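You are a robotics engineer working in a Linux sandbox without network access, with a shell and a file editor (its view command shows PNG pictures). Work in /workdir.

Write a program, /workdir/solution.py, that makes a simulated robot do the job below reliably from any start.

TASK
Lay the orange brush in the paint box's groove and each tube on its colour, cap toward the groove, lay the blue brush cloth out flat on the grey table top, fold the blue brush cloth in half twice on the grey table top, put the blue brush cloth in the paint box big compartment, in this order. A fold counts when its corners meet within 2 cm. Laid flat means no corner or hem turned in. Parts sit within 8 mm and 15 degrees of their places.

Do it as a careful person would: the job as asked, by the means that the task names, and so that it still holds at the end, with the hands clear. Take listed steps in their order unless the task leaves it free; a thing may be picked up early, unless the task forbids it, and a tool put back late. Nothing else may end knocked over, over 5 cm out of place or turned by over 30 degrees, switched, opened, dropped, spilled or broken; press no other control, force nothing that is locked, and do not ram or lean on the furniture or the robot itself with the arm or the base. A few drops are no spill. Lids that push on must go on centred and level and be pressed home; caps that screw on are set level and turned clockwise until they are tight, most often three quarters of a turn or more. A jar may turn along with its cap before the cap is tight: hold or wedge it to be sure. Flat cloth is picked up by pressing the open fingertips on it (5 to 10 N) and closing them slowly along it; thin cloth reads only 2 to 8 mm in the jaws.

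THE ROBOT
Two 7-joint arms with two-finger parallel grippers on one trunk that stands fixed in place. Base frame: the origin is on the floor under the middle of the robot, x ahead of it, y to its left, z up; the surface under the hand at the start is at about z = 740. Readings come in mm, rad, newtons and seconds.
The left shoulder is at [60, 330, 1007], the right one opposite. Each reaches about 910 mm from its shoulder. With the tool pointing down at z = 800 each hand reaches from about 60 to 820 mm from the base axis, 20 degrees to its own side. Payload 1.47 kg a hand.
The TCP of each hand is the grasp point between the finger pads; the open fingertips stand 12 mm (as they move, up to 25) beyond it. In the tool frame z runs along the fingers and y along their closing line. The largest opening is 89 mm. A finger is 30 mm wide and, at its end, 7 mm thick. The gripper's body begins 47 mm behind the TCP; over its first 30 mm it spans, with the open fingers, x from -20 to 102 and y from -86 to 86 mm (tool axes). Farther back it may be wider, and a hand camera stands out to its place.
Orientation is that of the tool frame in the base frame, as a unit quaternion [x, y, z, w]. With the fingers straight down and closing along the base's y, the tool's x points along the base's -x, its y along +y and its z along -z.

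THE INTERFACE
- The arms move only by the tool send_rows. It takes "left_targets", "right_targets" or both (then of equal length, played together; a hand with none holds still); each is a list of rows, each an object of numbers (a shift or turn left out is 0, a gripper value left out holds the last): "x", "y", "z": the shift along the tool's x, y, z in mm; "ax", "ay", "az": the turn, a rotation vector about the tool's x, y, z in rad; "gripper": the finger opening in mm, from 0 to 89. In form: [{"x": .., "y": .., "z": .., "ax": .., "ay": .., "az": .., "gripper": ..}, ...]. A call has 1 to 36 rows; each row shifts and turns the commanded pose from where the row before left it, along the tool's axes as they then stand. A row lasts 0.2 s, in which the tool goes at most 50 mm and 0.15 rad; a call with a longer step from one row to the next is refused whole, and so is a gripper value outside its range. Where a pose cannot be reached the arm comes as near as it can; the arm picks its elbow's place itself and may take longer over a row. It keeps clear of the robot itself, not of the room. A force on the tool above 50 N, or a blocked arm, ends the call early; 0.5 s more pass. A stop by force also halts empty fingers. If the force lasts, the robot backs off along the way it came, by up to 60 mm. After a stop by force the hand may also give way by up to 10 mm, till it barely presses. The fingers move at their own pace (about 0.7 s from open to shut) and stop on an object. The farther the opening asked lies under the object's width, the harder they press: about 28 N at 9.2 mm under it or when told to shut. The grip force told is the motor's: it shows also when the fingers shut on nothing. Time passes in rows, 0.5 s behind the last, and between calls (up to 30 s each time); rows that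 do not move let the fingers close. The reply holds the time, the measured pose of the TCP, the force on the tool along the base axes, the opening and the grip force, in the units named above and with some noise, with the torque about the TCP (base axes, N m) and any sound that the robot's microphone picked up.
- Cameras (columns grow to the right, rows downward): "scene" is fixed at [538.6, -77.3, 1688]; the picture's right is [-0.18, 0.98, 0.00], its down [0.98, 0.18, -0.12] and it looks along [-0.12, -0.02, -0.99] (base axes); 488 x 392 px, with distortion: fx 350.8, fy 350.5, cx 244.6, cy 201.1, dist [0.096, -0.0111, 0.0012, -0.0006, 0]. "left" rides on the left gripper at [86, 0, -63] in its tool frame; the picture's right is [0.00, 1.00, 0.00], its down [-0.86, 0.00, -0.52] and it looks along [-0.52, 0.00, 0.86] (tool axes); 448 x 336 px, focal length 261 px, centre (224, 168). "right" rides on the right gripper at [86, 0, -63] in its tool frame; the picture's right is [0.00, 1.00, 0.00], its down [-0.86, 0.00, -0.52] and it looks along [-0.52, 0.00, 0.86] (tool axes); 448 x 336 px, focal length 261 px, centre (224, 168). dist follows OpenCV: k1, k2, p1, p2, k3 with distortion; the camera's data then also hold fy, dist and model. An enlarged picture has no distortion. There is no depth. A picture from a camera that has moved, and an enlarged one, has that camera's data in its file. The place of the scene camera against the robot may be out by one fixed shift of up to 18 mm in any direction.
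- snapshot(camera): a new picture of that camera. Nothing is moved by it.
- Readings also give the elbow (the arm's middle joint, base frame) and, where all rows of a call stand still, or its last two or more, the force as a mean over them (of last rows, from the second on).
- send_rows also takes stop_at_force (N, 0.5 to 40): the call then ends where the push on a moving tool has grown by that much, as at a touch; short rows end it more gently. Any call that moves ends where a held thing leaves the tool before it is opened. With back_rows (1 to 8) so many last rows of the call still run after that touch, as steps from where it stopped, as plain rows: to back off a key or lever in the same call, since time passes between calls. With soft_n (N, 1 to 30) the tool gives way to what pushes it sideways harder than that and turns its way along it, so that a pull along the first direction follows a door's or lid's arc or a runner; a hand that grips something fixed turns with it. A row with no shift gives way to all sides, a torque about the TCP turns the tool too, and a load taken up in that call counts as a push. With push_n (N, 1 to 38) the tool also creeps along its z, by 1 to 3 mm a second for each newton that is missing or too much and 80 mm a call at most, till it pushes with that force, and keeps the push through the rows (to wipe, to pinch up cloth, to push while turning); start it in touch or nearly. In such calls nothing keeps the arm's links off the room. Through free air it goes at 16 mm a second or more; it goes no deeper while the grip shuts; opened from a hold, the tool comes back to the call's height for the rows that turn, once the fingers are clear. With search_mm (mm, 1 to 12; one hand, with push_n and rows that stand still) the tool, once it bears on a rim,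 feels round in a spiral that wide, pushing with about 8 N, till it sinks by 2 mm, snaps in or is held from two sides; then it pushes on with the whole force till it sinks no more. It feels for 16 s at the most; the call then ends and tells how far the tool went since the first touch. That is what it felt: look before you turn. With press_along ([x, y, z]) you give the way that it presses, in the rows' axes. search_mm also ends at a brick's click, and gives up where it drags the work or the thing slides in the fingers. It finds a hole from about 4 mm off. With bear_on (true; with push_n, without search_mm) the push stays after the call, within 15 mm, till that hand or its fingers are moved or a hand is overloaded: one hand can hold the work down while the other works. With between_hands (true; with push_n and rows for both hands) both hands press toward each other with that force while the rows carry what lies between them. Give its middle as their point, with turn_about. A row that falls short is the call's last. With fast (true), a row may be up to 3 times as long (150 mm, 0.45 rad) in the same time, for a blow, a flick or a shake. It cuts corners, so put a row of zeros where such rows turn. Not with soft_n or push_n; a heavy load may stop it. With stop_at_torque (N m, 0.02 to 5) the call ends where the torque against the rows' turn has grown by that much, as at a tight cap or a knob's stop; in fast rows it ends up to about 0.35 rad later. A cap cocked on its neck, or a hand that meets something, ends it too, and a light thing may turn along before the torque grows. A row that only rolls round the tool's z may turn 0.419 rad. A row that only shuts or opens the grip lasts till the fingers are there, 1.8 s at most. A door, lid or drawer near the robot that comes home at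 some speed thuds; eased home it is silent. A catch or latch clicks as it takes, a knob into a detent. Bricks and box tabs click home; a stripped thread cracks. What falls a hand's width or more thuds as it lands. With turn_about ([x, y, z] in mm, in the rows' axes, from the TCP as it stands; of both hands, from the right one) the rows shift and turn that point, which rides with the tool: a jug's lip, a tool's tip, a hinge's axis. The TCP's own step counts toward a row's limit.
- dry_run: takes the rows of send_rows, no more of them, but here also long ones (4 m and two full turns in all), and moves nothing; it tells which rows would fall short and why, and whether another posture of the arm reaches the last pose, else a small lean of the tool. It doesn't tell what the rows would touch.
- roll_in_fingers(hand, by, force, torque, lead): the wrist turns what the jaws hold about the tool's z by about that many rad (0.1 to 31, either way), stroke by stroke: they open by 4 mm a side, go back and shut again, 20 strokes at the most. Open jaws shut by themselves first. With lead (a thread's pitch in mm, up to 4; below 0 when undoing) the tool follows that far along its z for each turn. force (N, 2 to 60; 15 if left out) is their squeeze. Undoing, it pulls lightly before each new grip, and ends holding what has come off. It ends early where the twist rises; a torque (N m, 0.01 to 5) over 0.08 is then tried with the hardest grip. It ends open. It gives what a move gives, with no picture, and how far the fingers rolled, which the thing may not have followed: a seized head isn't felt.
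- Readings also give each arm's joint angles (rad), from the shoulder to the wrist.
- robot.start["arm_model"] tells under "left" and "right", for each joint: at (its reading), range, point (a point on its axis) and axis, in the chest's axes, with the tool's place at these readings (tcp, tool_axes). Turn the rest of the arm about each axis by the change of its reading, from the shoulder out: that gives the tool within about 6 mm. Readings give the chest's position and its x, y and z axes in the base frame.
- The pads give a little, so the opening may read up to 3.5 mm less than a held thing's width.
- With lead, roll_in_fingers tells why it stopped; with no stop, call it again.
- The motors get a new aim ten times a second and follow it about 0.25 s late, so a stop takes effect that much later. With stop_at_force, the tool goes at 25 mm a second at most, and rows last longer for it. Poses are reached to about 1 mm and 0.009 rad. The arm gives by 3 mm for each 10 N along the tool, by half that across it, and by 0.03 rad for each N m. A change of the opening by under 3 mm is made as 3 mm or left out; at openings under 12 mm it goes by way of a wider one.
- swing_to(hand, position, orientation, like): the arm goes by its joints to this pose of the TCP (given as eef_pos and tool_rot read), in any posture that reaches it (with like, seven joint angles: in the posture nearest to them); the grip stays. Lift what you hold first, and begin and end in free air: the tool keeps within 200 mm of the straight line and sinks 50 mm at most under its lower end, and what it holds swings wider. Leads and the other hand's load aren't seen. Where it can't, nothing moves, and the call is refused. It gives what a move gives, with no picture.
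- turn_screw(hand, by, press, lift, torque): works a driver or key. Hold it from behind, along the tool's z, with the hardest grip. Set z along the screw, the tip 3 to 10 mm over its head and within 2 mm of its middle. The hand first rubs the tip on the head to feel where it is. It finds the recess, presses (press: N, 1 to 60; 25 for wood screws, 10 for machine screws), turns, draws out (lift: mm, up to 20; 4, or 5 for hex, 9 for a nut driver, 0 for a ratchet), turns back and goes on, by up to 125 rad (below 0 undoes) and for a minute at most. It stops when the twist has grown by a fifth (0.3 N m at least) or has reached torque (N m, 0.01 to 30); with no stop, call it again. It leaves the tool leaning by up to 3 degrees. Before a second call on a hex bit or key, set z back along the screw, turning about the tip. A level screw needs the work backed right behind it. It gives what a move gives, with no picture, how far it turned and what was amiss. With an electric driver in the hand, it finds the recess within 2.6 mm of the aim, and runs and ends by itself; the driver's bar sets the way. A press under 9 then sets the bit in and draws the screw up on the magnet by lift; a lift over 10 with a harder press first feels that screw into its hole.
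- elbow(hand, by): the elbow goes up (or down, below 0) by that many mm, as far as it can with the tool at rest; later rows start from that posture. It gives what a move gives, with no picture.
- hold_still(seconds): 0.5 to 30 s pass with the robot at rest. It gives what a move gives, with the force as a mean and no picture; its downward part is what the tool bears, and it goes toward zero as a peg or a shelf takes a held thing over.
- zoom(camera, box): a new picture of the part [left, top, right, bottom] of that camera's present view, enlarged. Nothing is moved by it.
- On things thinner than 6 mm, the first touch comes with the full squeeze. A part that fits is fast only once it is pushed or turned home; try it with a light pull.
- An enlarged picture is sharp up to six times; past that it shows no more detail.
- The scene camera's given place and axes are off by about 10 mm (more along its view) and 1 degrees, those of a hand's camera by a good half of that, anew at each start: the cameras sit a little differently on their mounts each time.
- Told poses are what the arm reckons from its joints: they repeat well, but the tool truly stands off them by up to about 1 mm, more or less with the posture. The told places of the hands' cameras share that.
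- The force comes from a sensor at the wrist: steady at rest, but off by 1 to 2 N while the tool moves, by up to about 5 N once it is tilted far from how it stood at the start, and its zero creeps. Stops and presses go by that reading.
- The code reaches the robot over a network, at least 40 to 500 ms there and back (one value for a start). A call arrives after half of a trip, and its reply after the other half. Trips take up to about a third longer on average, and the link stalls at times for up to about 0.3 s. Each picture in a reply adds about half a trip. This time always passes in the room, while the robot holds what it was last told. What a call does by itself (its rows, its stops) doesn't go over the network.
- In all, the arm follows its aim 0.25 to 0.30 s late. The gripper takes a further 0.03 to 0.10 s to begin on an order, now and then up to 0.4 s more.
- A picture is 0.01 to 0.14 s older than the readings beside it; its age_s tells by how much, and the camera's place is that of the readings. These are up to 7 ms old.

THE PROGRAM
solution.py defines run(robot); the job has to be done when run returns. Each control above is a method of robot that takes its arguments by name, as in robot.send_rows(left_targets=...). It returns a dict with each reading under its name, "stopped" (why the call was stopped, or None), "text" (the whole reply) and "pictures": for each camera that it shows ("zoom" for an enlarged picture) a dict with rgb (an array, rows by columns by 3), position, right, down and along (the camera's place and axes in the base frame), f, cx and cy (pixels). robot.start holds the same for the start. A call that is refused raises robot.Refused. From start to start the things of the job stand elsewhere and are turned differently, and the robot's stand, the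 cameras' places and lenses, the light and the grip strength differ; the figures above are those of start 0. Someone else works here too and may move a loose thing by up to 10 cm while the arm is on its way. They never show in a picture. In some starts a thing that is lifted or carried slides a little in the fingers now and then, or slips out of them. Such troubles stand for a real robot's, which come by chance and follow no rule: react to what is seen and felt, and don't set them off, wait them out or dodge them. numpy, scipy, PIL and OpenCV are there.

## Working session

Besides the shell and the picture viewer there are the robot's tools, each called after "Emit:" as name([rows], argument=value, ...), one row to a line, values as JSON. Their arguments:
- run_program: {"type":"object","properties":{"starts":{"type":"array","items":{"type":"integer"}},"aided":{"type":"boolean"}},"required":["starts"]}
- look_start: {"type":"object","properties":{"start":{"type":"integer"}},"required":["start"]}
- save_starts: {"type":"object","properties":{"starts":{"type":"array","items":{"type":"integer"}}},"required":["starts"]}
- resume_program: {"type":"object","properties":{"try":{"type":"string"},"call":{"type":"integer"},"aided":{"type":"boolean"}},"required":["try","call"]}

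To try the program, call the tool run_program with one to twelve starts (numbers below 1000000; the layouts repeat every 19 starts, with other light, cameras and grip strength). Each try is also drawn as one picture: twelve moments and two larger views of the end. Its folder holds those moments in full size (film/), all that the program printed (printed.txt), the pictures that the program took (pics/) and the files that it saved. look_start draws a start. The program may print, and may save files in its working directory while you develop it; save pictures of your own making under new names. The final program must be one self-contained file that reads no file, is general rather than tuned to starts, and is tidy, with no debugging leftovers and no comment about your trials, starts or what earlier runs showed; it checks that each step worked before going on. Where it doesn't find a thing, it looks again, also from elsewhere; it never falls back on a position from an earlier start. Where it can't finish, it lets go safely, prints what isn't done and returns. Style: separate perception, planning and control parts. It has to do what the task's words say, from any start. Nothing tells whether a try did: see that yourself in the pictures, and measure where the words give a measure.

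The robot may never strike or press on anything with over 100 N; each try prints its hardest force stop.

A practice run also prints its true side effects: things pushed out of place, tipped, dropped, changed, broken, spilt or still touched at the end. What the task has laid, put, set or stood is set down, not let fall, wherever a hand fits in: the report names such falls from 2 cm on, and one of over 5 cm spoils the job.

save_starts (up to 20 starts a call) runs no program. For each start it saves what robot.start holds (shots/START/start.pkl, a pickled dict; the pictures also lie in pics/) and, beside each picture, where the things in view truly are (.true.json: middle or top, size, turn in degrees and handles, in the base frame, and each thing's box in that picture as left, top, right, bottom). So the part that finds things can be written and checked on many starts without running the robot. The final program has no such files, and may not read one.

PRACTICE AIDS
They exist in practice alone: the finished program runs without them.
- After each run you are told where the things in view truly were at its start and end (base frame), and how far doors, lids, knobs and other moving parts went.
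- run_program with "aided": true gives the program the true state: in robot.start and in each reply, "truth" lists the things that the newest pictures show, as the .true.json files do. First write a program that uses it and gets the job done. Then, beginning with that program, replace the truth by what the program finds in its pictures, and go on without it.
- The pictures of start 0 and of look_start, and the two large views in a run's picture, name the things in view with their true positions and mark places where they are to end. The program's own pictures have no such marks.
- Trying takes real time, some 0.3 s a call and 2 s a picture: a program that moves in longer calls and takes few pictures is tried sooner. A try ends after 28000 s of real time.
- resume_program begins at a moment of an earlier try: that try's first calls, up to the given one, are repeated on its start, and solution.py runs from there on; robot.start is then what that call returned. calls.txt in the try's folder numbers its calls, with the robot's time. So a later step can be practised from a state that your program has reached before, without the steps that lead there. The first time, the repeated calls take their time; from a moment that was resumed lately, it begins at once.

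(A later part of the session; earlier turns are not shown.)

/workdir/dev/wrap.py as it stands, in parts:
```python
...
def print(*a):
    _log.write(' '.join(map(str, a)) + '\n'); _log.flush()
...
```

```bash
cd /workdir; cat src/e_cloth.py src/g_control.py; cat dev/x18.py dev/xe.py dev/wrap.py
```

```text
# ---- The cloth ----

NEAR_LEFT, NEAR_RIGHT, FAR_RIGHT, FAR_LEFT = range(4)


class Cloth:
    """The cloth's outline from above. Its corners run near left, near right, far right, far left."""

    def __init__(self, rim, real, area):
        self.rim = rim[real]
        self.area = area
        self.whole = real.mean() > 0.97
        rough = self._widest_quadrilateral(rim)
        self.corners = np.array([self._sharpen(rough, k) for k in range(4)])
        self.centre = self.corners.mean(0)

    @staticmethod
    def _widest_quadrilateral(rim):
        hull = cv2.convexHull(rim.astype(np.float32))[:, 0].astype(float)
        corners = np.array([hull[np.linalg.norm(hull - p, axis=1).argmin()]
                            for p in cv2.boxPoints(cv2.minAreaRect(hull.astype(np.float32)))])
        corners = corners[np.argsort([angle_of(c - corners.mean(0)) for c in corners])]
        for k in 2 * list(range(4)):
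            corners[k] = hull[(hull @ left_of(corners[k - 1] - corners[(k + 1) % 4])).argmax()]
        sides = np.roll(corners, -1, 0) - corners
        return np.roll(corners, -int(np.argmin([unit(side)[1] for side in sides])), 0)

    def _sharpen(self, rough, k):
        """Where the two hems that lead to a corner would meet."""
        normals, offsets = [], []
        for other in (rough[k - 1], rough[(k + 1) % 4]):
            own = Place(rough[k], angle_of(other - rough[k])).to_own(self.rim)
            points = self.rim[(own[:, 0] > 15) & (own[:, 0] < 85) & (abs(own[:, 1]) < 0.8 * own[:, 0])
                              & (abs(own[:, 1]) < 35)]
            if len(points) < 25:
                return rough[k]
            line = cv2.fitLine(points.astype(np.float32), cv2.DIST_HUBER, 1.0, 0.01, 0.01).ravel()
            normals.append(left_of(line[:2]))
            offsets.append(normals[-1] @ line[2:])
        corner = np.linalg.lstsq(normals, offsets, rcond=None)[0]
        return corner if distance(corner, rough[k]) < 40 else rough[k]

    def side(self, k):
        """From corner k to the next one."""
        return self.corners[(k + 1) % 4] - self.corners[k % 4]

    def middle(self, k):
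        return self.corners[k] + self.side(k) / 2

    @property
    def lengths(self):
        return np.array([np.linalg.norm(self.side(k)) for k in range(4)])

    @property
    def gaps(self):
        """How far the cloth stays from each corner: much where one is turned in."""
        return np.linalg.norm(self.rim[:, None] - self.corners, axis=2).min(0)

    def inside(self, k, along_next, along_last):
        """The point that far from corner k along its two hems."""
        return self.corners[k] + along_next * unit(self.side(k)) - along_last * unit(self.side(k - 1))

    def is_flat(self):
        """Whether the outline is the whole rectangle, with no corner or hem turned in."""
        return self.measures(0, 10) and self.gaps.max() < 12 and self.area > 0.93 * np.prod(CLOTH_SIDES)

    def measures(self, folds, slack=24):
        """Whether the outline has the sides that so many folds leave."""
        long, short = np.array(CLOTH_SIDES) / (2 if folds > 0 else 1, 2 if folds > 1 else 1)
        return self.whole and abs(self.lengths - (short, long, short, long)).max() < slack

    def lies_in(self, box):
        """Whether the outline keeps within the walls of the big compartment."""
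        return np.all(abs(box.to_own(self.rim) - (COMPARTMENT_U, 0)) < COMPARTMENT_HALF + 16)

    def still_there(self, view, raised, slack=7.0):
        """Whether what another view shows of the outline lies where it did. Its edges may be raised by so much."""
        for k in range(4):
            inward = left_of(unit(self.side(k)))
            own = Place(self.corners[k], angle_of(self.side(k))).to_own(self.rim)
            hem = self.rim[(own[:, 0] > 20) & (own[:, 0] < self.lengths[k] - 20) & (abs(own[:, 1]) < 15)]
            hem = hem[np.linalg.norm(hem - view.position[:2], axis=1) < 1.2 * (view.position[2] - TABLE_Z)]
            inner, outer = (np.array([at(hem + way * inward, TABLE_Z + up) for up in (1, raised)])
                            for way in (slack, -slack))
            shown = np.all(view.sees(inner) & view.sees(outer), 0)
            contrast = view.sample("cloth", inner).max(0) - view.sample("cloth", outer).min(0)
            if shown.sum() > 30 and contrast[shown].mean() < 0.4:
                return False
        return True


def find_cloth(view, centre, half, z=TABLE_Z + 1):
    """The largest patch of the cloth's colour within half of the centre, or None."""
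    chart = Chart(centre, half, z, max(1.0, half / 400))
    shown = view.sees(chart.points)
    mask = ((view.sample("cloth", chart.points) > 0.5) & shown).astype(np.uint8)
    for operation, mm in ((cv2.MORPH_OPEN, 3), (cv2.MORPH_CLOSE, 13)):
        size = 2 * int(mm / 2 / chart.step) + 1
        mask = cv2.morphologyEx(mask, operation, cv2.getStructuringElement(cv2.MORPH_ELLIPSE, (size, size)))
    contours = cv2.findContours(mask, cv2.RETR_EXTERNAL, cv2.CHAIN_APPROX_NONE)[0]
    contour = max(contours, key=cv2.contourArea, default=None)
    area = 0.0 if contour is None else cv2.contourArea(contour) * chart.step ** 2
    if area < 0.1 * np.prod(CLOTH_SIDES):
        return None
    cells = contour[:, 0, ::-1]
    real = ndimage.binary_erosion(shown, iterations=3)[tuple(cells.T)]
    return Cloth(chart.xy(cells), real, area) if real.any() else None


def ridge_is_even(view, held, along):
    """Whether a hem runs on alike from both sides of the fingers that hold it, as a camera beyond it sees that."""
    outward = left_of(along) * np.sign(left_of(along) @ (view.position[:2] - held))
    outs = np.arange(-8.0, 45.0)

    def hem(aside):
        cloth = view.sample("cloth", at(held + aside * along + outs[:, None] * outward, TABLE_Z + 8))
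        return outs[np.argmax(np.cumsum(cloth - 0.6))]

    return all(abs(hem(aside) - hem(-aside)) < 10 for aside in (25, 35, 45))


class Eyes:
    """The cameras, with what has been learnt of their mounts and their colour casts."""

    def __init__(self, robot):
        self.robot = robot
        self.mounts = {camera: np.zeros(6) for camera in HANDS + ("scene",)}
        self.balances = {camera: np.ones(3) for camera in self.mounts}

    def view(self, camera, pic):
        return View(camera, pic, self.mounts[camera], self.balances[camera])

    def look(self, camera):
        return self.view(camera, self.robot.snapshot(camera=camera)["pictures"][camera])

    def balanced(self, view, box):
        """Takes the camera's colour cast from the table round the box, and gives the view without it."""
        self.balances[view.camera] = self.balances[view.camera] * grey_balance(view, box)
        return self.view(view.camera, view.pic)


# ======================================================================================================================
# Control
# ======================================================================================================================

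class Unfinished(Exception):
    """A step cannot be done."""


class Arms:
    """Drives the two hands by poses in the base frame."""

    def __init__(self, robot):
        self.robot = robot
        self.reading = robot.start
        self.aims = {hand: self.pose(hand) for hand in HANDS}

    def pose(self, hand):
        axes = Rotation.from_quat(self.reading[f"{hand}_tool_rot"]).as_matrix()
        p = np.array(self.reading[f"{hand}_eef_pos"], float)
        lean = unit(axes[:2, 2]) * math.acos(min(1.0, -axes[2, 2]))
        yaw = angle_of((lean_matrix(lean).T @ axes)[:, 1]) - PI / 2
        wrist = wrist_middle(hand, p) + SIDE[hand] * self.reading[f"{hand}_joint angles"][6]
        return Pose(p, wrist + wrap(yaw - wrist), lean)

    def opening(self, hand):
        return self.reading[f"{hand}_opening"]

    @staticmethod
    def rows(poses):
        """The steps from each pose to the next, in the tool's axes."""
        rows = []
        for a, b in zip(poses, poses[1:]):
            step = np.r_[a.axes.T @ (b.p - a.p), Rotation.from_matrix(a.axes.T @ b.axes).as_rotvec()]
            rows.append(dict(zip(("x", "y", "z", "ax", "ay", "az"), step.tolist())))
            if b.opening is not None:
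                rows[-1]["gripper"] = float(b.opening)
        return rows

    def play(self, paths, **options):
        """Plays a row for each step of each hand's path. True if nothing stopped them and none fell short."""
        count = max(len(path) for path in paths.values()) - 1
        size = math.ceil(count / math.ceil(count / 36))
        compared = slice(2 if "push_n" in options else 3)
        for first in range(0, count, size):
            parts = {hand: path[first:first + size + 1] for hand, path in paths.items()}
            self.reading = self.robot.send_rows(**{f"{hand}_targets": self.rows(part) for hand, part in parts.items()},
                                                **options)
            done = not self.reading["stopped"] and all(
                distance(self.pose(hand).p[compared], part[-1].p[compared]) < 8 for hand, part in parts.items())
            if not done:
                break
        for hand, path in paths.items():
            pose, end = self.pose(hand), path[-1]
            there = done and not options and distance(pose.p, end.p) < 2.5 and abs(pose.axes - end.axes).max() < 0.02
            self.aims[hand] = end.raised(0.0) if there else pose
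        return done

    def move(self, ways, step=45.0, **options):
        """Takes the hands through their poses together, by at most step mm a row."""
        paths = {hand: [self.aims[hand]] for hand in ways}
        for stage in zip(*ways.values()):
            legs = [(paths[hand], paths[hand][-1], pose) for hand, pose in zip(ways, stage)]
            count = max(max(distance(a.p, b.p) / step, (abs(b.yaw - a.yaw) + distance(a.lean, b.lean)) / 0.14)
                        for _, a, b in legs)
            count = max(1, math.ceil(count - 1e-6))
            for path, a, b in legs:
                path += [a.toward(b, (k + 1) / count) for k in range(count)]
        return self.play(paths, **options)

    def go(self, hand, *poses, step=45.0, **options):
        return self.move({hand: poses}, step, **options)

    def grip(self, hands, openings, **options):
        return self.play({hand: [self.aims[hand]] + [self.aims[hand].raised(0.0, o) for o in openings]
                          for hand in hands}, **options)

    def is_at(self, hand, goal, mm):
        pose = self.pose(hand)
        return distance(pose.p, goal.p) < mm and abs(pose.axes - goal.axes).max() < 0.015 * mm

    def is_wound(self, hand, twist):
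        """Whether the shoulder is near its end, or the upper arm twisted by more than so much."""
        joints = self.reading[f"{hand}_joint angles"]
        return abs(joints[0]) > 2.2 or abs(joints[2]) > twist

    def rise(self, hand):
        """Up to the travelling height, and outward first if the arm is cramped. True if the hand is well clear then."""
        for out in (0, 60):
            here = self.aims[hand]
            xy = here.p[:2] + out * unit(here.p[:2] - SHOULDER[hand][:2])
            self.go(hand, Pose(at(xy, here.p[2] + out / 2), here.yaw, here.lean),
                    air_pose(hand, xy, max(here.p[2], TRAVEL_Z), here.yaw))
            if self.aims[hand].p[2] > TRAVEL_Z - 60:
                return True
        return False

    def unwind(self, hand, goal):
        """Changes the arm's posture high over the table, and comes down to the goal."""
        if not self.rise(hand):
            return
        above = air_pose(hand, goal.p[:2], TRAVEL_Z, goal.yaw) if goal.p[2] < TRAVEL_Z else goal
        with suppress(self.robot.Refused):
            self.reading = self.robot.swing_to(hand=hand, position=above.p.tolist(), like=easy_posture(hand, above),
                                               orientation=Rotation.from_matrix(above.axes).as_quat().tolist())
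        self.aims[hand] = self.pose(hand)
        self.go(hand, goal)

    def route(self, hand, goal):
        """The way to a goal above all that lies on the table."""
        here = self.aims[hand]
        up = air_pose(hand, here.p[:2], HOVER_Z, here.yaw) if here.p[2] < HOVER_Z - 10 else here
        return [up, goal.at_height(max(goal.p[2], HOVER_Z), goal.opening), goal]

    def travel(self, goals, twist=PI):
        """Takes the hands to their goals. True if they got there."""
        for _ in range(2):
            self.move({hand: self.route(hand, goal) for hand, goal in goals.items()})
            if all(self.is_at(hand, goal, 2.5) for hand, goal in goals.items()):
                break
        for hand, goal in goals.items():
            if self.is_wound(hand, twist) or not self.is_at(hand, goal, 6):
                self.unwind(hand, goal)
        return all(self.is_at(hand, goal, 6) for hand, goal in goals.items())

    def hover(self, goals, twist=PI):
        """Takes the hands to where their work begins, after an idle one has made way."""
        self.rest(*(hand for hand in HANDS if hand not in goals))
        if not self.travel(goals, twist):
            self.rest(*goals)
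            if not self.travel(goals, twist):
                raise Unfinished("the hands cannot get there")

    def rest(self, *hands):
        goals = {hand: rest_pose(hand, self.aims[hand].yaw) for hand in hands}
        goals = {hand: goal for hand, goal in goals.items() if distance(goal.p, self.aims[hand].p) > 10}
        if goals:
            self.travel(goals)

    def set_down(self, hands):
        """Lowers what the hands still hold, where they are, and lets go of it."""
        for hand in hands:
            if self.reading[f"{hand}_finger_force"] > 5 and self.opening(hand) > 1.2:
                self.go(hand, self.aims[hand].at_height(TABLE_Z + 35), step=5, stop_at_force=4)
                self.let_go(hand, min(self.opening(hand) + 12, OPEN))

    def clear(self):
        self.set_down(HANDS)
        self.rest(*HANDS)

    # ---- The brush and the tubes ----

    def take(self, hand, plan, aside=0.0):
        """From above a part: down round it, grip and lift. True if it is in the fingers."""
        pose = Pose(plan.take.p + aside * plan.take.axes[:, 1], plan.take.yaw, plan.take.lean)
        self.go(hand, pose.raised(45, plan.opening), pose.at_height(max(pose.p[2] + 16, RIM_Z + 30)), step=20)
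        if not self.go(hand, pose, step=4, stop_at_force=4) and self.pose(hand).p[2] > pose.p[2] + plan.slack:
            self.go(hand, pose.raised(45), step=20)
            return False
        self.grip([hand], [plan.width, plan.width - 9.5, plan.width - 9.5])
        if not self.holds(hand, plan):
            self.let_go(hand, plan.opening)
            return False
        return self.go(hand, plan.way[0], step=12) and self.holds(hand, plan)

    def holds(self, hand, plan):
        return plan.width - 6.5 < self.opening(hand) < plan.width + 9

    def lay(self, hand, plan):
        """Carries the part to its place and sets it down; if the way is barred, it is set down there."""
        arrived = self.go(hand, *plan.way[1:], step=30)
        if self.holds(hand, plan):
            self.go(hand, plan.lay if arrived else self.aims[hand].at_height(plan.lay.p[2]), step=5, stop_at_force=5)
        self.let_go(hand, max(self.opening(hand), plan.width) + 4.5)

    def let_go(self, hand, opening):
        self.grip([hand], [opening, opening])
        self.go(hand, self.aims[hand].raised(45), step=15)

    def slide(self, tracks, yaws, step, top=TABLE_Z, force=5):
        """From above the tracks' starts: presses the shut fingers on what lies there and draws it along them."""
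        def touching(hand, xy, dz):
            return tip_pose(hand, xy, top + dz, yaws[hand], 0.0, opening=0.0)

        self.move({hand: [touching(hand, track[0], 35)] for hand, track in tracks.items()}, 25)
        self.move({hand: [touching(hand, track[0], 4)] for hand, track in tracks.items()}, 12)
        self.grip(tracks, [0] * 4, push_n=force)
        dz = {hand: self.aims[hand].p[2] - touching(hand, track[0], 0).p[2] for hand, track in tracks.items()}
        self.move({hand: [touching(hand, xy, dz[hand]) for xy in track[1:]] for hand, track in tracks.items()}, step,
                  push_n=force)
        self.move({hand: [air_pose(hand, self.aims[hand].p[:2], HOVER_Z, yaws[hand])] for hand in tracks}, 30)

    # ---- The cloth ----

    def pinch(self, pinches):
        """From above the cloth: presses on it, shuts slowly and lifts a little. True if every hand has its layers."""
        force = max(pinch.force for pinch in pinches.values())
        self.move({hand: [pinch.pose(pinch.opening, 35)] for hand, pinch in pinches.items()}, 25)
        self.move({hand: [pinch.pose(pinch.opening, 4)] for hand, pinch in pinches.items()}, 12)
        self.grip(pinches, [None] * 5, push_n=force)
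        self.play({hand: pinch.closing() for hand, pinch in pinches.items()}, push_n=force)
        for hand, pinch in pinches.items():
            if pinch.at_edge and self.opening(hand) > pinch.most:
                self.pinch_higher(hand)
        self.play({hand: [self.aims[hand].raised(up) for up in (0, 1, 2, 3, 4, 5, 6, 11, 16, 16)] for hand in pinches})
        return all(pinch.least < self.opening(hand) <= pinch.most for hand, pinch in pinches.items())

    def pinch_higher(self, hand):
        """Slides the loosened fingers up the ridge, off the cloth that lies across their tips, and shuts them there."""
        here, wide = self.aims[hand], self.opening(hand) + 7
        steps = ((0, wide), (4, wide), (9, wide), (14, wide), (14, wide), (14, wide - 6), (14, 6), (14, 0), (14, 0))
        self.play({hand: [here] + [here.raised(up, opening) for up, opening in steps]})

    def undo(self, pinches):
        self.move({hand: [self.aims[hand].raised(-9)] for hand in pinches}, 9)
        self.move({hand: pinch.undoing() for hand, pinch in pinches.items()}, 12)

    def handle(self, work):
        """With the cloth in hand: brings it to its place and lets go."""
        self.move({hand: handling.way for hand, handling in work.items()}, 14)
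        if all(self.is_at(hand, handling.way[-1], 40) for hand, handling in work.items()):
            self.move({hand: handling.out for hand, handling in work.items()}, 12)
        self.set_down(work)


MID = [(714,22),(754,211),(725,130),(763,214),(736,174),(746,185),(738,120),(762,202),(721,164),(726,151),(764,137),(758,188),(730,127),(715,199),(734,163),(751,107),(749,227),(733,133),(724,151)]
def layout(robot):
    c = [t for t in robot.start['truth'] if t['name'] == 'blue brush cloth'][0]; c = c.get('centre', c.get('middle'))
    return int(np.argmin([distance(m, c[:2]) for m in MID]))
def fold1v(cloth, attempt, ridges=RIDGES, dl=0.0, dr=0.0):
    opening, inset = ridges[attempt % len(ridges)]
    ahead = unit(cloth.side(FAR_LEFT) - cloth.side(NEAR_RIGHT)); hang = (CLOTH_SIDES[0] - opening) / 2 + 6; run = 1.5 * hang
    def handling(hand, middle, d):
        inward = unit(cloth.centre - middle); held = middle + inset * inward - d * ahead
        goal = held + (SPINE_X + opening / 2 - cloth.centre[0], 0)
        pinch = Pinch(hand, held, ahead, jaw_yaw(ahead, SIDE[hand] * 1.5 * PI), opening, at_edge=False, force=7 + attempt // 2, least=1.8, most=6.0)
        def pose(on, up, lean=0.0, opening=None):
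            return tip_pose(hand, goal + on * ahead, TABLE_Z + up, pinch.yaw, opening or 6, -0.2 * lean * ahead, opening)
        way = [tip_pose(hand, held, TABLE_Z + 0.6 * hang, pinch.yaw, 6), pose(-run - 30, hang + 25), pose(-run, hang), pose(-0.45 * run, 0.45 * hang, 0.5), pose(-18, 14, 1), pose(0, 8, 1)]
        out = [pose(on, 8 + up, lean, opening) for on, up, lean, opening in WAY_OUT[:-1]]
        dent = goal + (opening / 2 - 20) * ahead + (17 - inset) * inward
        return Handling(pinch, way, out + pat(hand, dent, pinch.yaw))
    return {"left": handling("left", cloth.middle(FAR_LEFT), dl), "right": handling("right", cloth.middle(NEAR_RIGHT), dr)}
def fold2v(cloth, attempt, bite=57.0, along=90, turn=0.12, over=7):
    inward = unit(cloth.side(NEAR_LEFT) - cloth.side(FAR_RIGHT))
    start = cloth.inside(FAR_LEFT, along, 0) + (bite - 3) * inward
    end = cloth.inside(FAR_RIGHT, 0, along) - (bite - over) * inward
    pinch = Pinch("right", start, inward, jaw_yaw(inward, -PI), opening=bite + 11, at_edge=True, force=9 + min(attempt, 3), least=2.9, most=12.6)
    def pose(xy, up, share, opening=None):
        return tip_pose("right", xy, TABLE_Z + 10 + up, pinch.yaw + turn * share, opening or 6, -0.75 * share * inward, opening)
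    arc = ((0.12, 38), (0.3, 77), (0.5, 90), (0.75, 58), (0.9, 22), (1, 0))
    out = ((3.5, 0, 1, 14), (14, 0.5, 0.8, 35), (26, 1, 0.6, 53), (47, 3, 0.4, 53), (67, 28, 0.2, 53), (47, 90, 0, 53))
    return {'right': Handling(pinch, [pose(start + share * (end - start), up, share) for share, up in arc], [pose(end + on * inward, up, share, opening) for on, up, share, opening in out])}
def experiment(robot):
    k1, k2 = VARIANTS[layout(robot) % len(VARIANTS)]; print('RES', 'V' + str(layout(robot) % len(VARIANTS)))
    job = Job(robot); job.survey(); job.uncover(); job.lay_flat()
    job.fold(partial(fold1v, **k1), 1, (30, 0)); rep1(job)
    with suppress(Unfinished): job.fold(partial(fold2v, **k2), 2, (0, -70))
    rep(job, 'f2')
def fmt(v): return ','.join(str(int(x)) for x in np.round(v))
def rep1(job):
    t = _true('blue brush cloth'); C = np.array(t['own_corners'], float); C = C[np.argsort(C[:, 1])]
    R, L = C[:2][np.argsort(C[:2, 2], kind='stable')], C[2:][np.argsort(C[2:, 2], kind='stable')]
    print('RES f1', fmt((L[1] - L[0])[:2]), fmt((R[1] - R[0])[:2]), fmt(job.cloth.lengths[2:]))
def rep(job, tag):
    t = _true('blue brush cloth'); C = np.array(t['own_corners'], float); C = C[np.argsort(C[:, 2], kind='stable')]
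    print('RES', tag, *[fmt(p - C[0]) for p in C[1:]], f'max {max(distance(a, b) for a in C for b in C):.0f}', 'top', int(t['top_z']))
R64 = RIDGES[1:] + RIDGES[:1]
VARIANTS = [(dict(ridges=R64, dl=2.0, dr=-1.5), {}), (dict(ridges=R64), dict(along=102))]


# ---------------- development wrapper ----------------
import pickle, sys, traceback, time
np.set_printoptions(precision=1, suppress=True, linewidth=220)
_log = open('log.txt', 'w')
def print(*a):
    _log.write(' '.join(map(str, a)) + '\n'); _log.flush()
def _stack():
    f = sys._getframe(2); names = []
    while f and len(names) < 6:
        if not f.f_code.co_name.startswith(('_', '<')): names.append(f.f_code.co_name)
        f = f.f_back
    return names
class Spy:
    def __init__(s, r): s.r = r; s.start = r.start; s.Refused = r.Refused; s.n = 0; s.truth = None; s.t = 0
    def __getattr__(s, name):
        def call(**kw):
            r = getattr(s.r, name)(**kw); s.n += 1; st = _stack(); s.t = r.get('time_s', s.t)
            if name in ('snapshot', 'zoom'):
                pic = r['pictures']['zoom' if name == 'zoom' else kw['camera']]; s.truth = r.get('truth')
                tag = '-'.join([n for n in st if n not in ('look', 'look_down', 'look_round', 'run', 'main', 'call')][:3])
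                pickle.dump(dict(pic=pic, truth=s.truth, mounts=JOB[0].eyes.mounts, balances=JOB[0].eyes.balances), open(f"p{s.n:03d}_{kw['camera']}_{tag}.pkl", 'wb'))
                print(f'[{s.n}] PIC', kw['camera'], tag)
            elif name == 'send_rows':
                hs = [h for h in HANDS if h + '_targets' in kw]
                print(f"[{s.n}] t={s.t} {'/'.join(st[1:4])}", *[f"{h[0]} {r[h+'_eef_pos']} F={r[h+'_wrist_force']} o={r[h+'_opening']} j={np.round(r[h+'_joint angles'][:3],1)}" for h in hs])
                if r['stopped']: print('   STOP', r['stopped'][:140])
                for l in r['text'].split('\n'):
                    if 'short' in l or 'sound' in l.lower(): print('   SHORT', l[:200])
            else: print(f'[{s.n}] SWING', name, kw.get('hand'), st[1:5], r[kw['hand'] + '_joint angles'], r['stopped'])
            return r
        return call
JOB = []; SPY = []
_init = Job.__init__
def _job_init(self, robot):
    _init(self, robot); JOB.append(self)
Job.__init__ = _job_init
def _true(name):
    for t in SPY[0].truth or []:
        if t['name'] == name: return t
_fc = find_cloth
def find_cloth(view, *a, **k):
    c = _fc(view, *a, **k); t = _true('blue brush cloth')
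    if c is not None:
        print('CLOTH', c.corners.round().astype(int).tolist(), 'len', c.lengths, 'gaps', c.gaps, 'area', round(c.area / np.prod(CLOTH_SIDES), 3), c.whole)
    if t:
        C = np.array(t['own_corners'])
        print('TRUE ', C.astype(int).tolist(), t['top_z'], t['lies_open'], {f'{i}{j}': (round(distance(C[i, :2], C[j, :2])), round(distance(C[i], C[j]))) for i in range(4) for j in range(i + 1, 4) if distance(C[i], C[j]) < 100})
    return c
_cal = calibrate
def calibrate(*a):
    r = _cal(*a); print('CAL', r[0].xy, round(math.degrees(r[0].yaw), 2), round(r[2], 2)); return r
_hc = Arms.pinch
def _has(self, p, *a):
    r = _hc(self, p, *a)
    for h in p: print('PINCH', h, 0, self.opening(h), r)
    return r
Arms.pinch = _has
_re = ridge_is_even
def ridge_is_even(v, *a):
    r = _re(v, *a)
    if not r: print('NOTE lopsided', v.camera)
    return r
_st = Cloth.still_there
def _still(self, v, *a, **k):
    r = _st(self, v, *a, **k)
    if not r: print('NOTE not still there', v.camera)
    return r
Cloth.still_there = _still
_cp = confirm_part
def confirm_part(v, n, p):
    r = _cp(v, n, p)
    if r is None: print('NOTE unconfirmed', n)
    return r
_sl = Job.see_layout
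def _see_layout(self, *a, **k):
    L = _sl(self, *a, **k); out = []
    for n, p in self.parts.items():
        t = _true('orange brush' if n == BRUSH else n + ' small tube')
        out.append(f"{n}:{p.xy.round().astype(int).tolist()},{math.degrees(wrap(p.yaw)):.0f}" + (f" e{(p.xy - t['centre'][:2]).round().astype(int).tolist()}" if t else ''))
    print('LAYOUT', self.box.xy, f'{math.degrees(self.box.yaw):.1f}', ' '.join(out).replace(', ', ','))
    return L
Job.see_layout = _see_layout
_run = run
def run(robot):
    spy = Spy(robot); SPY.append(spy)
    try: globals().get('experiment', _run)(spy)
    except Exception: print('CRASH', traceback.format_exc())
    print('END t', spy.t)
_ph = Arms.pinch_higher
def _higher(self, hand):
    o = self.opening(hand); _ph(self, hand); print('NOTE higher', o, self.opening(hand))
Arms.pinch_higher = _higher
```

```bash
cd /workdir; cat dev/r.sh; dev/r.sh 089 'RES|PINCH|NOTE' | cut -c1-330; cat dev/hem2.py | head -60
```

```text
#!/bin/bash
dev/s.sh $1 "${2:-RES|PINCH|CRASH|STOP|SHORT|Error}" ${3:-110} | tr '\n' ' ' | sed -E 's/== [0-9]+_start/\n/g; s/PINCH (left|right) [0-9] /o/g; s/RES//g; s/ +/ /g'; echo

373 V0 o2.4 True o2.9 True f1 -5,-5 2,-3 309,178 o10.8 True f2 1,-2,2 -6,-8,4 -1,0,6 max 11 top 769 
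386 V0 o2.9 True o2.3 True NOTE lopsided left o2.3 True o2.3 True f1 -5,-5 3,-4 310,178 o10.4 True f2 2,-4,2 -1,-12,3 2,-5,5 max 12 top 771 
391 V1 o2.4 True o2.4 True f1 2,-4 2,-2 309,177 o9.1 True f2 2,-2,2 -4,-13,2 -4,-6,6 max 14 top 781 
393 V1 o2.4 True o2.4 True NOTE lopsided left o2.4 True o2.4 True f1 -4,-5 2,-4 310,178 o5.6 True f2 2,-3,2 -7,-8,3 1,-2,5 max 11 top 771 
395 V1 o2.4 True o2.7 True f1 -3,-9 10,-8 314,178 o12.0 True f2 -32,-170,0 -23,-177,2 -108,-155,3 max 189 top 785 
397 V1 o2.5 True o2.8 True f1 0,-2 6,-1 307,177 o5.9 True f2 7,-1,2 3,-3,3 -4,66,30 max 74 top 771 
400 V1 o2.5 True o2.5 True f1 -1,-3 3,-1 308,179 o8.0 True f2 3,-2,2 -5,-8,3 -5,-3,5 max 10 top 786 
401 V0 o2.8 True o2.4 True f1 -3,-3 3,-2 307,177 o6.4 True f2 3,-2,2 -3,-3,3 3,4,6 max 10 top 775 
402 V1 o2.4 True o2.4 True f1 -4,-1 2,0 306,178 o8.3 True f2 2,0,2 -8,-12,2 -5,-2,6 max 16 top 782 
403 V0 o2.3 True o2.3 True NOTE lopsided right o2.3 True o2.3 True f1 -4,-3 7,-2 309,179 o5.9 True f2 7,-2,2 4,-1,3 11,6,7 max 14 top 769 
407 V0 o2.4 True o3.6 True NOTE lopsided left o2.8 True o2.4 True f1 -4,-4 7,-4 309,177 o6.4 True f2 7,-3,2 0,-3,3 4,4,6 max 9 top 781 
408 V1 o2.4 True o2.4 True f1 -2,-4 3,-2 308,177 o5.6 True f2 3,-2,2 -1,-6,3 3,1,6 max 9 top 772 
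import sys, glob; PRE = sys.argv[1:]; sys.argv = ['x']
exec(open('dev/cv.py').read().replace("__main__", "no"))
import re; exec(open('src/f_plan.py').read())
R = []
for pre in PRE:
  for d in runs(pre):
    L = open(d + '/log.txt').read().split('\n')
    i = next((i for i, l in enumerate(L) if l.startswith('PINCH right') and not L[i - 1].startswith('PINCH left')), None)
    if i is None: continue
    o = float(L[i].split()[3]); m = re.match(r'NOTE higher (\S+)', L[i - 2])
    if m: o = float(m[1])
    n = [int(re.match(r'\[(\d+)', l)[1]) for l in L[:i] if 'PIC right reach' in l][-1]; k = [int(re.match(r'\[(\d+)', l)[1]) for l in L[:i] if 'see_cloth' in l and 'PIC' in l][-1]
    v0, _ = loadv(glob.glob(f'{d}/p{k:03d}*')[0]); v, T = loadv(glob.glob(f'{d}/p{n:03d}*')[0]); c = find_cloth(v0, v0.position[:2], 400)
    if not c.measures(1): continue
    p = second_fold(c, 0)['right'].pinch; outs = np.arange(30, 80, 0.25)
    def hem(view, s):
        a = view.sample('cloth', at(p.held + s * left_of(p.inward) - outs[:, None] * p.inward, TABLE_Z + 1.5)); return outs[np.argmax(np.cumsum(a - 0.5))] + 3
    retry = sum('lopsided' in l for l in L)
    P = at(p.held + grid(np.linspace(75, -75, 150), np.linspace(80, -10, 90)) @ np.array([left_of(p.inward), -p.inward]), TABLE_Z + 2).reshape(150, 90, 3); uv = v.project(P).astype(np.float32)
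    im = np.clip(cv2.remap(v.rgb, uv[..., 0], uv[..., 1], cv2.INTER_CUBIC), 0, 255).astype(np.uint8)[..., ::-1].copy()
    R.append((o, d[5:8] + '_' + d[-3:], retry, [hem(v, s) for s in (-40, -15, 0, 15, 40)], hem(v0, 0), c.lengths.round().astype(int).tolist(), im))
R.sort(key=lambda r: r[0])
for r in R: print(r[0], r[1], r[2], ' '.join(f'{x:.1f}' for x in r[3]), f'far {r[4]:.1f}', *r[5][2:])
```

```bash
cd /workdir; ls runs | sed -E 's/_start.*//' | sort | uniq -c | tail -24 | tr '\n' ' '; ls runs/088_start403 | head -30 | tr '\n' ' '; python dev/hem2.py 08 2>&1 | awk '{print $1,$2,$3,$6,$11,$12}' | column -c 200
```

```text
     12 066       4 067       1 068       1 069       1 070       1 071       1 072       1 073       1 074       1 075       1 076      12 077      12 078       1 079       1 080       1 081       1 082       1 083       1 084      12 085       8 086      12 087      12 088      12 089 calls.txt film film.png log.txt p002_scene_search_box-survey.pkl p004_right_approach_box-survey.pkl p006_right_survey.pkl p012_left_approach_box-survey.pkl p014_left_survey.pkl p016_left_survey.pkl p018_left_survey.pkl p020_left_see_cloth-uncover.pkl p022_left_see_cloth-uncover.pkl p024_left_reach_cloth-slide_cloth-uncover.pkl p025_right_reach_cloth-slide_cloth-uncover.pkl p034_left_see_cloth-uncover.pkl p036_left_see_box-see_layout-stow_parts.pkl p038_left_transfer-stow_parts.pkl p048_left_see_box-see_layout-stow_parts.pkl p050_left_transfer-stow_parts.pkl p060_left_see_box-see_layout-stow_parts.pkl p062_left_transfer-stow_parts.pkl p072_left_see_box-see_layout-stow_parts.pkl p074_left_transfer-stow_parts.pkl p084_left_see_box-see_layout-stow_parts.pkl p086_left_transfer-stow_parts.pkl p096_left_see_box-see_layout-stow_parts.pkl p098_left_transfer-stow_parts.pkl p108_left_see_box-see_layout-stow_parts.pkl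 p110_left_transfer-stow_parts.pkl bash: column: command not found
```

```bash
cd /workdir; python dev/hem2.py 08 2>&1 | awk '{printf "%s %s r%s b%s L%s | ", $1,$2,$3,$6,$11; if (NR%5==0) print ""}'; echo; cat runs/088_start403/log.txt | grep -v '^\[' | tail -22 | cut -c1-220
```

```text
LAYOUT [437.2 181. ] 0.3 red:[548,116],90 blue:[321,117],3 green:[443,247],-90 yellow:[444,115],90 black:[326,75],5 white:[323,286],-2 brush:[398,177],-90
LAYOUT [436.7 181. ] 0.3 red:[548,115],90 blue:[321,117],4 green:[444,247],-90 yellow:[323,245],-1 black:[326,75],5 white:[323,287],-2 brush:[398,177],-90
LAYOUT [436.8 181.4] 0.4 red:[323,203],1 blue:[322,117],3 green:[444,248],-90 yellow:[323,246],0 black:[326,76],5 white:[323,287],-3 brush:[398,178],-90
LAYOUT [436.9 180.9] 0.2 red:[323,202],1 blue:[322,117],3 green:[325,160],1 yellow:[323,246],0 black:[326,75],5 white:[323,287],-2 brush:[398,177],-90
CLOTH [[665, 253], [667, -55], [941, -15], [888, 275]] len [308.1 277.  294.7 224.7] gaps [4.1 3.7 1.3 2.8] area 0.714 True
CLOTH [[283, -4], [280, -304], [644, -308], [647, -4]] len [300.7 364.2 304.1 363.5] gaps [3.9 3.8 2.2 2.7] area 0.965 True
PINCH left 0 2.3 True
PINCH right 0 2.3 True
NOTE lopsided left
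CLOTH [[303, 1], [296, -303], [617, -313], [620, -8]] len [304.1 320.9 305.5 317.3] gaps [3.9 1.8 1.7 3.5] area 0.86 True
CLOTH [[337, -5], [337, -308], [701, -312], [699, -10]] len [302.6 364.  301.5 361.2] gaps [2.8 2.9 4.3 2.2] area 0.963 True
CLOTH [[281, 1], [282, -300], [645, -307], [645, -3]] len [301.5 362.9 304.2 364.2] gaps [4.5 3.5 2.2 3.5] area 0.969 True
PINCH left 0 2.3 True
PINCH right 0 2.3 True
CLOTH [[396, -9], [397, -311], [583, -305], [574, 8]] len [302.6 185.9 313.4 178.7] gaps [2.6 4.3 2.5 3.8] area 0.497 True
PINCH right 0 3.3 True
CLOTH [[408, -159], [398, -307], [583, -301], [596, -146]] len [148.9 185.6 155.8 189.3] gaps [ 5.9  4.8  2.7 10.1] area 0.246 True
PINCH left 0 4.3 True
LAYOUT [437.  181.1] 0.2 red:[323,203],1 blue:[322,117],4 green:[325,160],1 yellow:[323,246],0 black:[326,76],5 white:[323,287],-2 brush:[398,177],-90
CLOTH [[428, 253], [412, 109], [594, 110], [605, 267]] len [144.5 181.9 157.7 177.6] gaps [8.3 3.6 3.3 8.2] area 0.242 True
Done.
END t 556.3
```

```bash
cd /workdir; python dev/hem2.py 08 2>&1 | tail -5; grep -n "def runs" -A4 dev/cv.py; cat > dev/tab.py <<'E'
import sys, glob, re
R=[]
for pre in sys.argv[1:]:
  for d in sorted(glob.glob(f'/workdir/runs/{pre}_start*')):
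    try: L=open(d+'/log.txt').read().split('\n')
    except: continue
    i = next((i for i, l in enumerate(L) if l.startswith('PINCH right') and not L[i - 1].startswith('PINCH left')), None)
    if i is None: continue
    o=float(L[i].split()[3]); 
    for l in L[i-3:i]:
        m=re.match(r'NOTE higher (\S+)', l)
        if m: o=float(m[1])
    c=[l for l in L[:i] if l.startswith('CLOTH')][-1]
    ln=[float(x) for x in re.search(r'len \[([^\]]*)',c)[1].split()]
    cs=eval(re.search(r'CLOTH (\[\[.*\]\])',c)[1])
    nx=[l for l in L[i:] if l.startswith('CLOTH')]
    l2=re.search(r'len \[([^\]]*)\] gaps \[([^\]]*)',nx[0]) if nx else None
    n1=sum(l.startswith('PINCH left') and L[k+1].startswith('PINCH right') for k,l in enumerate(L[:i]))
    R.append((o,d[-12:-9]+'_'+d[-3:],n1,ln,cs[3][1]-cs[0][1],cs[2][1]-cs[1][1],[round(float(x)) for x in l2[1].split()] if l2 else None,[round(float(x)) for x in l2[2].split()] if l2 else None))
for r in sorted(R): print(r[0],r[1],'n',r[2],*[round(x) for x in r[3]],'dy',r[4],r[5],'|',*(r[6] or []),'|',*(r[7] or []))
E
python dev/tab.py 077 078 085 086 087 088
```

```text
16:def runs(pre): return sorted(glob.glob(f'runs/{pre}_start*'),key=lambda d:int(d.split('start')[1]))
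17-if __name__=='__main__':
18-    # cv.py run glob index cols hx hy res
19-    pre,g,k,cols,hx,hy,res=sys.argv[1:8]; ims=[]
20-    for d in runs(pre):
3.2 088_408 n 2 296 185 314 177 dy 17 0 | 149 187 157 185 | 6 7 3 8
3.3 087_395 n 2 303 181 316 170 dy 16 3 | 148 184 157 182 | 1 5 2 7
3.3 088_403 n 2 303 186 313 179 dy 17 6 | 149 186 156 189 | 6 5 3 10
3.6 086_373 n 2 300 182 314 177 dy 16 2 | 145 184 164 184 | 1 6 4 9
5.1 077_316 n 2 296 183 312 178 dy 16 0 | 154 185 158 183 | 4 7 3 9
5.6 086_378 n 2 302 184 311 176 dy 13 4 | 153 187 157 179 | 6 6 4 8
5.9 077_371 n 1 302 185 307 178 dy 14 10 | 159 184 154 182 | 6 6 2 7
5.9 085_371 n 2 302 185 309 176 dy 14 8 | 151 186 156 180 | 2 8 2 8
5.9 086_366 n 1 305 185 310 179 dy 12 8 | 154 184 155 183 | 7 7 0 9
5.9 086_383 n 1 303 183 306 177 dy 14 11 | 156 185 153 182 | 3 6 3 8
5.9 087_386 n 3 304 184 308 178 dy 10 4 | 148 188 160 183 | 1 5 7 7
5.9 087_388 n 1 303 185 310 177 dy 16 9 | 150 187 156 178 | 4 8 3 8
5.9 087_392 n 1 303 181 305 178 dy 12 9 | 151 184 159 189 | 7 7 6 8
6.0 077_312 n 1 304 184 308 178 dy 10 7 | 155 187 157 183 | 5 8 3 8
6.0 077_315 n 2 304 185 307 178 dy 10 7 | 157 184 155 182 | 3 7 1 8
6.0 077_361 n 2 302 186 309 177 dy 12 5 | 153 186 158 183 | 3 6 3 9
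6.0 077_367 n 1 303 184 306 177 dy 10 6 | 150 187 152 184 | 4 6 3 8
6.0 086_361 n 1 306 187 308 178 dy 6 4 | 157 187 157 184 | 5 8 3 9
6.0 086_367 n 2 302 185 308 176 dy 11 5 | 154 184 156 181 | 4 7 3 8
6.0 087_387 n 1 306 182 308 178 dy 12 10 | 153 184 156 184 | 6 7 4 9
6.0 087_391 n 3 304 182 310 179 dy 10 5 | 147 184 160 185 | 1 4 8 6
6.0 087_393 n 1 304 185 308 178 dy 8 4 | 150 187 156 182 | 6 7 4 8
6.0 088_398 n 1 304 186 307 178 dy 7 5 | 151 185 156 182 | 4 6 3 8
6.1 087_389 n 1 302 184 308 177 dy 11 5 | 154 185 156 185 | 5 5 2 8
6.1 088_405 n 1 304 184 308 177 dy 11 7 | 151 185 158 182 | 6 5 4 7
6.3 077_343 n 1 303 183 306 178 dy 11 8 | 156 186 154 186 | 6 6 2 8
6.3 077_368 n 1 302 181 305 177 dy 10 7 | 157 183 153 186 | 5 5 2 8
6.3 086_371 n 1 303 182 305 176 dy 7 6 | 153 187 152 182 | 4 6 4 6
6.3 087_390 n 1 300 185 306 176 dy 10 5 | 153 184 154 182 | 5 5 3 7
6.4 077_348 n 1 307 184 304 170 dy 14 17 | 152 187 154 186 | 6 7 3 7
6.4 077_362 n 1 304 184 308 178 dy 10 6 | 154 186 156 185 | 5 6 4 8
6.4 077_364 n 1 302 183 306 178 dy 11 6 | 158 184 154 184 | 5 6 3 8
6.4 087_385 n 1 300 185 306 178 dy 10 4 | 156 185 153 186 | 6 6 3 7
6.4 087_394 n 1 303 183 305 178 dy 9 7 | 151 181 154 181 | 2 5 1 8
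6.4 088_406 n 1 303 183 304 177 dy 10 9 | 154 184 153 183 | 4 7 1 8
6.5 086_375 n 1 305 184 309 178 dy 12 10 | 150 184 156 182 | 2 5 3 8
6.5 088_399 n 1 304 187 306 179 dy 9 6 | 151 188 159 184 | 4 5 8 8
6.5 088_400 n 1 302 183 307 178 dy 10 5 | 149 186 159 180 | 5 7 6 8
6.5 088_402 n 1 302 185 306 178 dy 11 7 | 153 183 155 186 | 5 6 4 8
6.5 088_404 n 1 302 184 306 178 dy 12 8 | 157 184 155 188 | 6 6 4 9
6.8 077_328 n 1 302 185 304 176 dy 11 8 | 155 185 153 185 | 4 5 2 9
6.8 085_328 n 1 302 185 305 178 dy 15 12 | 156 185 155 185 | 6 6 4 8
6.8 085_366 n 1 302 184 309 179 dy 11 4 | 155 182 151 172 | 19 6 8 12
6.8 085_369 n 1 303 186 310 179 dy 10 4 | 154 185 157 181 | 3 5 4 8
6.8 087_396 n 1 303 184 307 178 dy 10 6 | 153 187 155 186 | 6 6 5 7
6.9 085_380 n 1 304 186 307 179 dy 11 8 | 155 190 152 183 | 5 4 8 8
7.3 085_383 n 1 302 183 306 178 dy 13 9 | 148 182 179 192 | 7 8 17 17
7.6 085_373 n 1 299 186 306 178 dy 10 4 | 155 185 154 183 | 4 5 3 8
8.1 085_375 n 1 302 184 307 177 dy 10 5 | 149 184 151 165 | 14 6 3 11
8.4 085_364 n 3 304 184 308 176 dy 11 7 | 152 183 154 180 | 5 6 0 9
11.5 085_361 n 1 303 184 307 172 dy 7 3 | 156 188 156 184 | 5 5 9 5
11.6 085_367 n 2 295 183 312 177 dy 16 -1 | 155 185 237 188 | 0 6 4 12
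12.0 085_378 n 2 302 186 312 177 dy 14 3 | 156 183 247 204 | 1 5 1 27
12.0 088_401 n 1 304 184 308 174 dy 9 4 | 140 190 181 183 | 7 5 18 17
12.4 088_407 n 3 305 185 311 178 dy 10 4 | 141 188 176 187 | 1 4 12 15
12.9 088_397 n 3 301 184 309 176 dy 9 2 | 302 183 306 170 | 5 5 3 2
```

```bash
cd /workdir; sed -n 1,15p dev/cv.py; grep -n "PIC\|PINCH\|NOTE" runs/088_start403/log.txt | sed -n '/lay_flat/,$p' | cut -c1-120 | head -40
```

```text
import sys,glob,pickle
exec(''.join(open(f).read() for f in sorted(glob.glob('src/[a-e]_*.py'))))
from PIL import Image
def loadv(f):
    D=pickle.load(open(f,'rb')); cam=f.split('/')[-1].split('_')[1]
    return View(cam,D['pic'],D['mounts'][cam],D['balances'][cam]),D['truth']
def top(v,c,hx,hy,res=1.0,z=743,gain=True):
    xs=np.arange(c[0]+hx,c[0]-hx,-res); ys=np.arange(c[1]+hy,c[1]-hy,-res)
    P=at(grid(xs,ys),z).reshape(len(xs),len(ys),3); uv=v.project(P).astype(np.float32)
    im=cv2.remap(v.rgb,uv[...,0],uv[...,1],cv2.INTER_CUBIC)
    return np.ascontiguousarray(np.clip(im,0,255).astype(np.uint8)),lambda p:(int((c[1]+hy-p[1])/res),int((c[0]+hx-p[0])/res))
def sheet(ims,cols,out='v/a.png'):
    h=min(i.shape[0] for i in ims); w=min(i.shape[1] for i in ims); ims=[i[:h,:w] for i in ims]
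    while len(ims)%cols: ims.append(ims[0]*0)
    Image.fromarray(np.vstack([np.hstack(ims[i:i+cols]) for i in range(0,len(ims),cols)])).save(out)
134:[122] PIC left see_cloth-lay_flat
141:[128] PIC left reach_cloth-slide_cloth-spread
142:[129] PIC right reach_cloth-slide_cloth-spread
151:[138] PIC right see_cloth-spread-lay_flat
157:[143] PIC left reach_cloth-handle_cloth-fold
158:[144] PIC right reach_cloth-handle_cloth-fold
164:PINCH left 0 2.3 True
165:PINCH right 0 2.3 True
166:[150] PIC left handle_cloth-fold
167:NOTE lopsided left
172:[155] PIC right see_cloth-handle_cloth-fold
175:[157] PIC left reach_cloth-slide_cloth-smooth
176:[158] PIC right reach_cloth-slide_cloth-smooth
185:[167] PIC right see_cloth-smooth-handle_cloth
188:[169] PIC left reach_cloth-slide_cloth-spread
189:[170] PIC right reach_cloth-slide_cloth-spread
197:[178] PIC right see_cloth-spread-smooth
200:[180] PIC left reach_cloth-handle_cloth-fold
201:[181] PIC right reach_cloth-handle_cloth-fold
207:PINCH left 0 2.3 True
208:PINCH right 0 2.3 True
209:[187] PIC left handle_cloth-fold
210:[188] PIC right handle_cloth-fold
217:[195] PIC right see_cloth-fold
221:[198] PIC right reach_cloth-handle_cloth-fold
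227:PINCH right 0 3.3 True
231:[207] PIC right see_cloth-fold
235:[210] PIC left see_box-put_in_box
237:[212] PIC left reach_cloth-handle_cloth-put_in_box
243:PINCH left 0 4.3 True
248:[222] PIC left see_box-see_layout-put_in_box
251:[224] PIC left see_cloth-put_in_box
```

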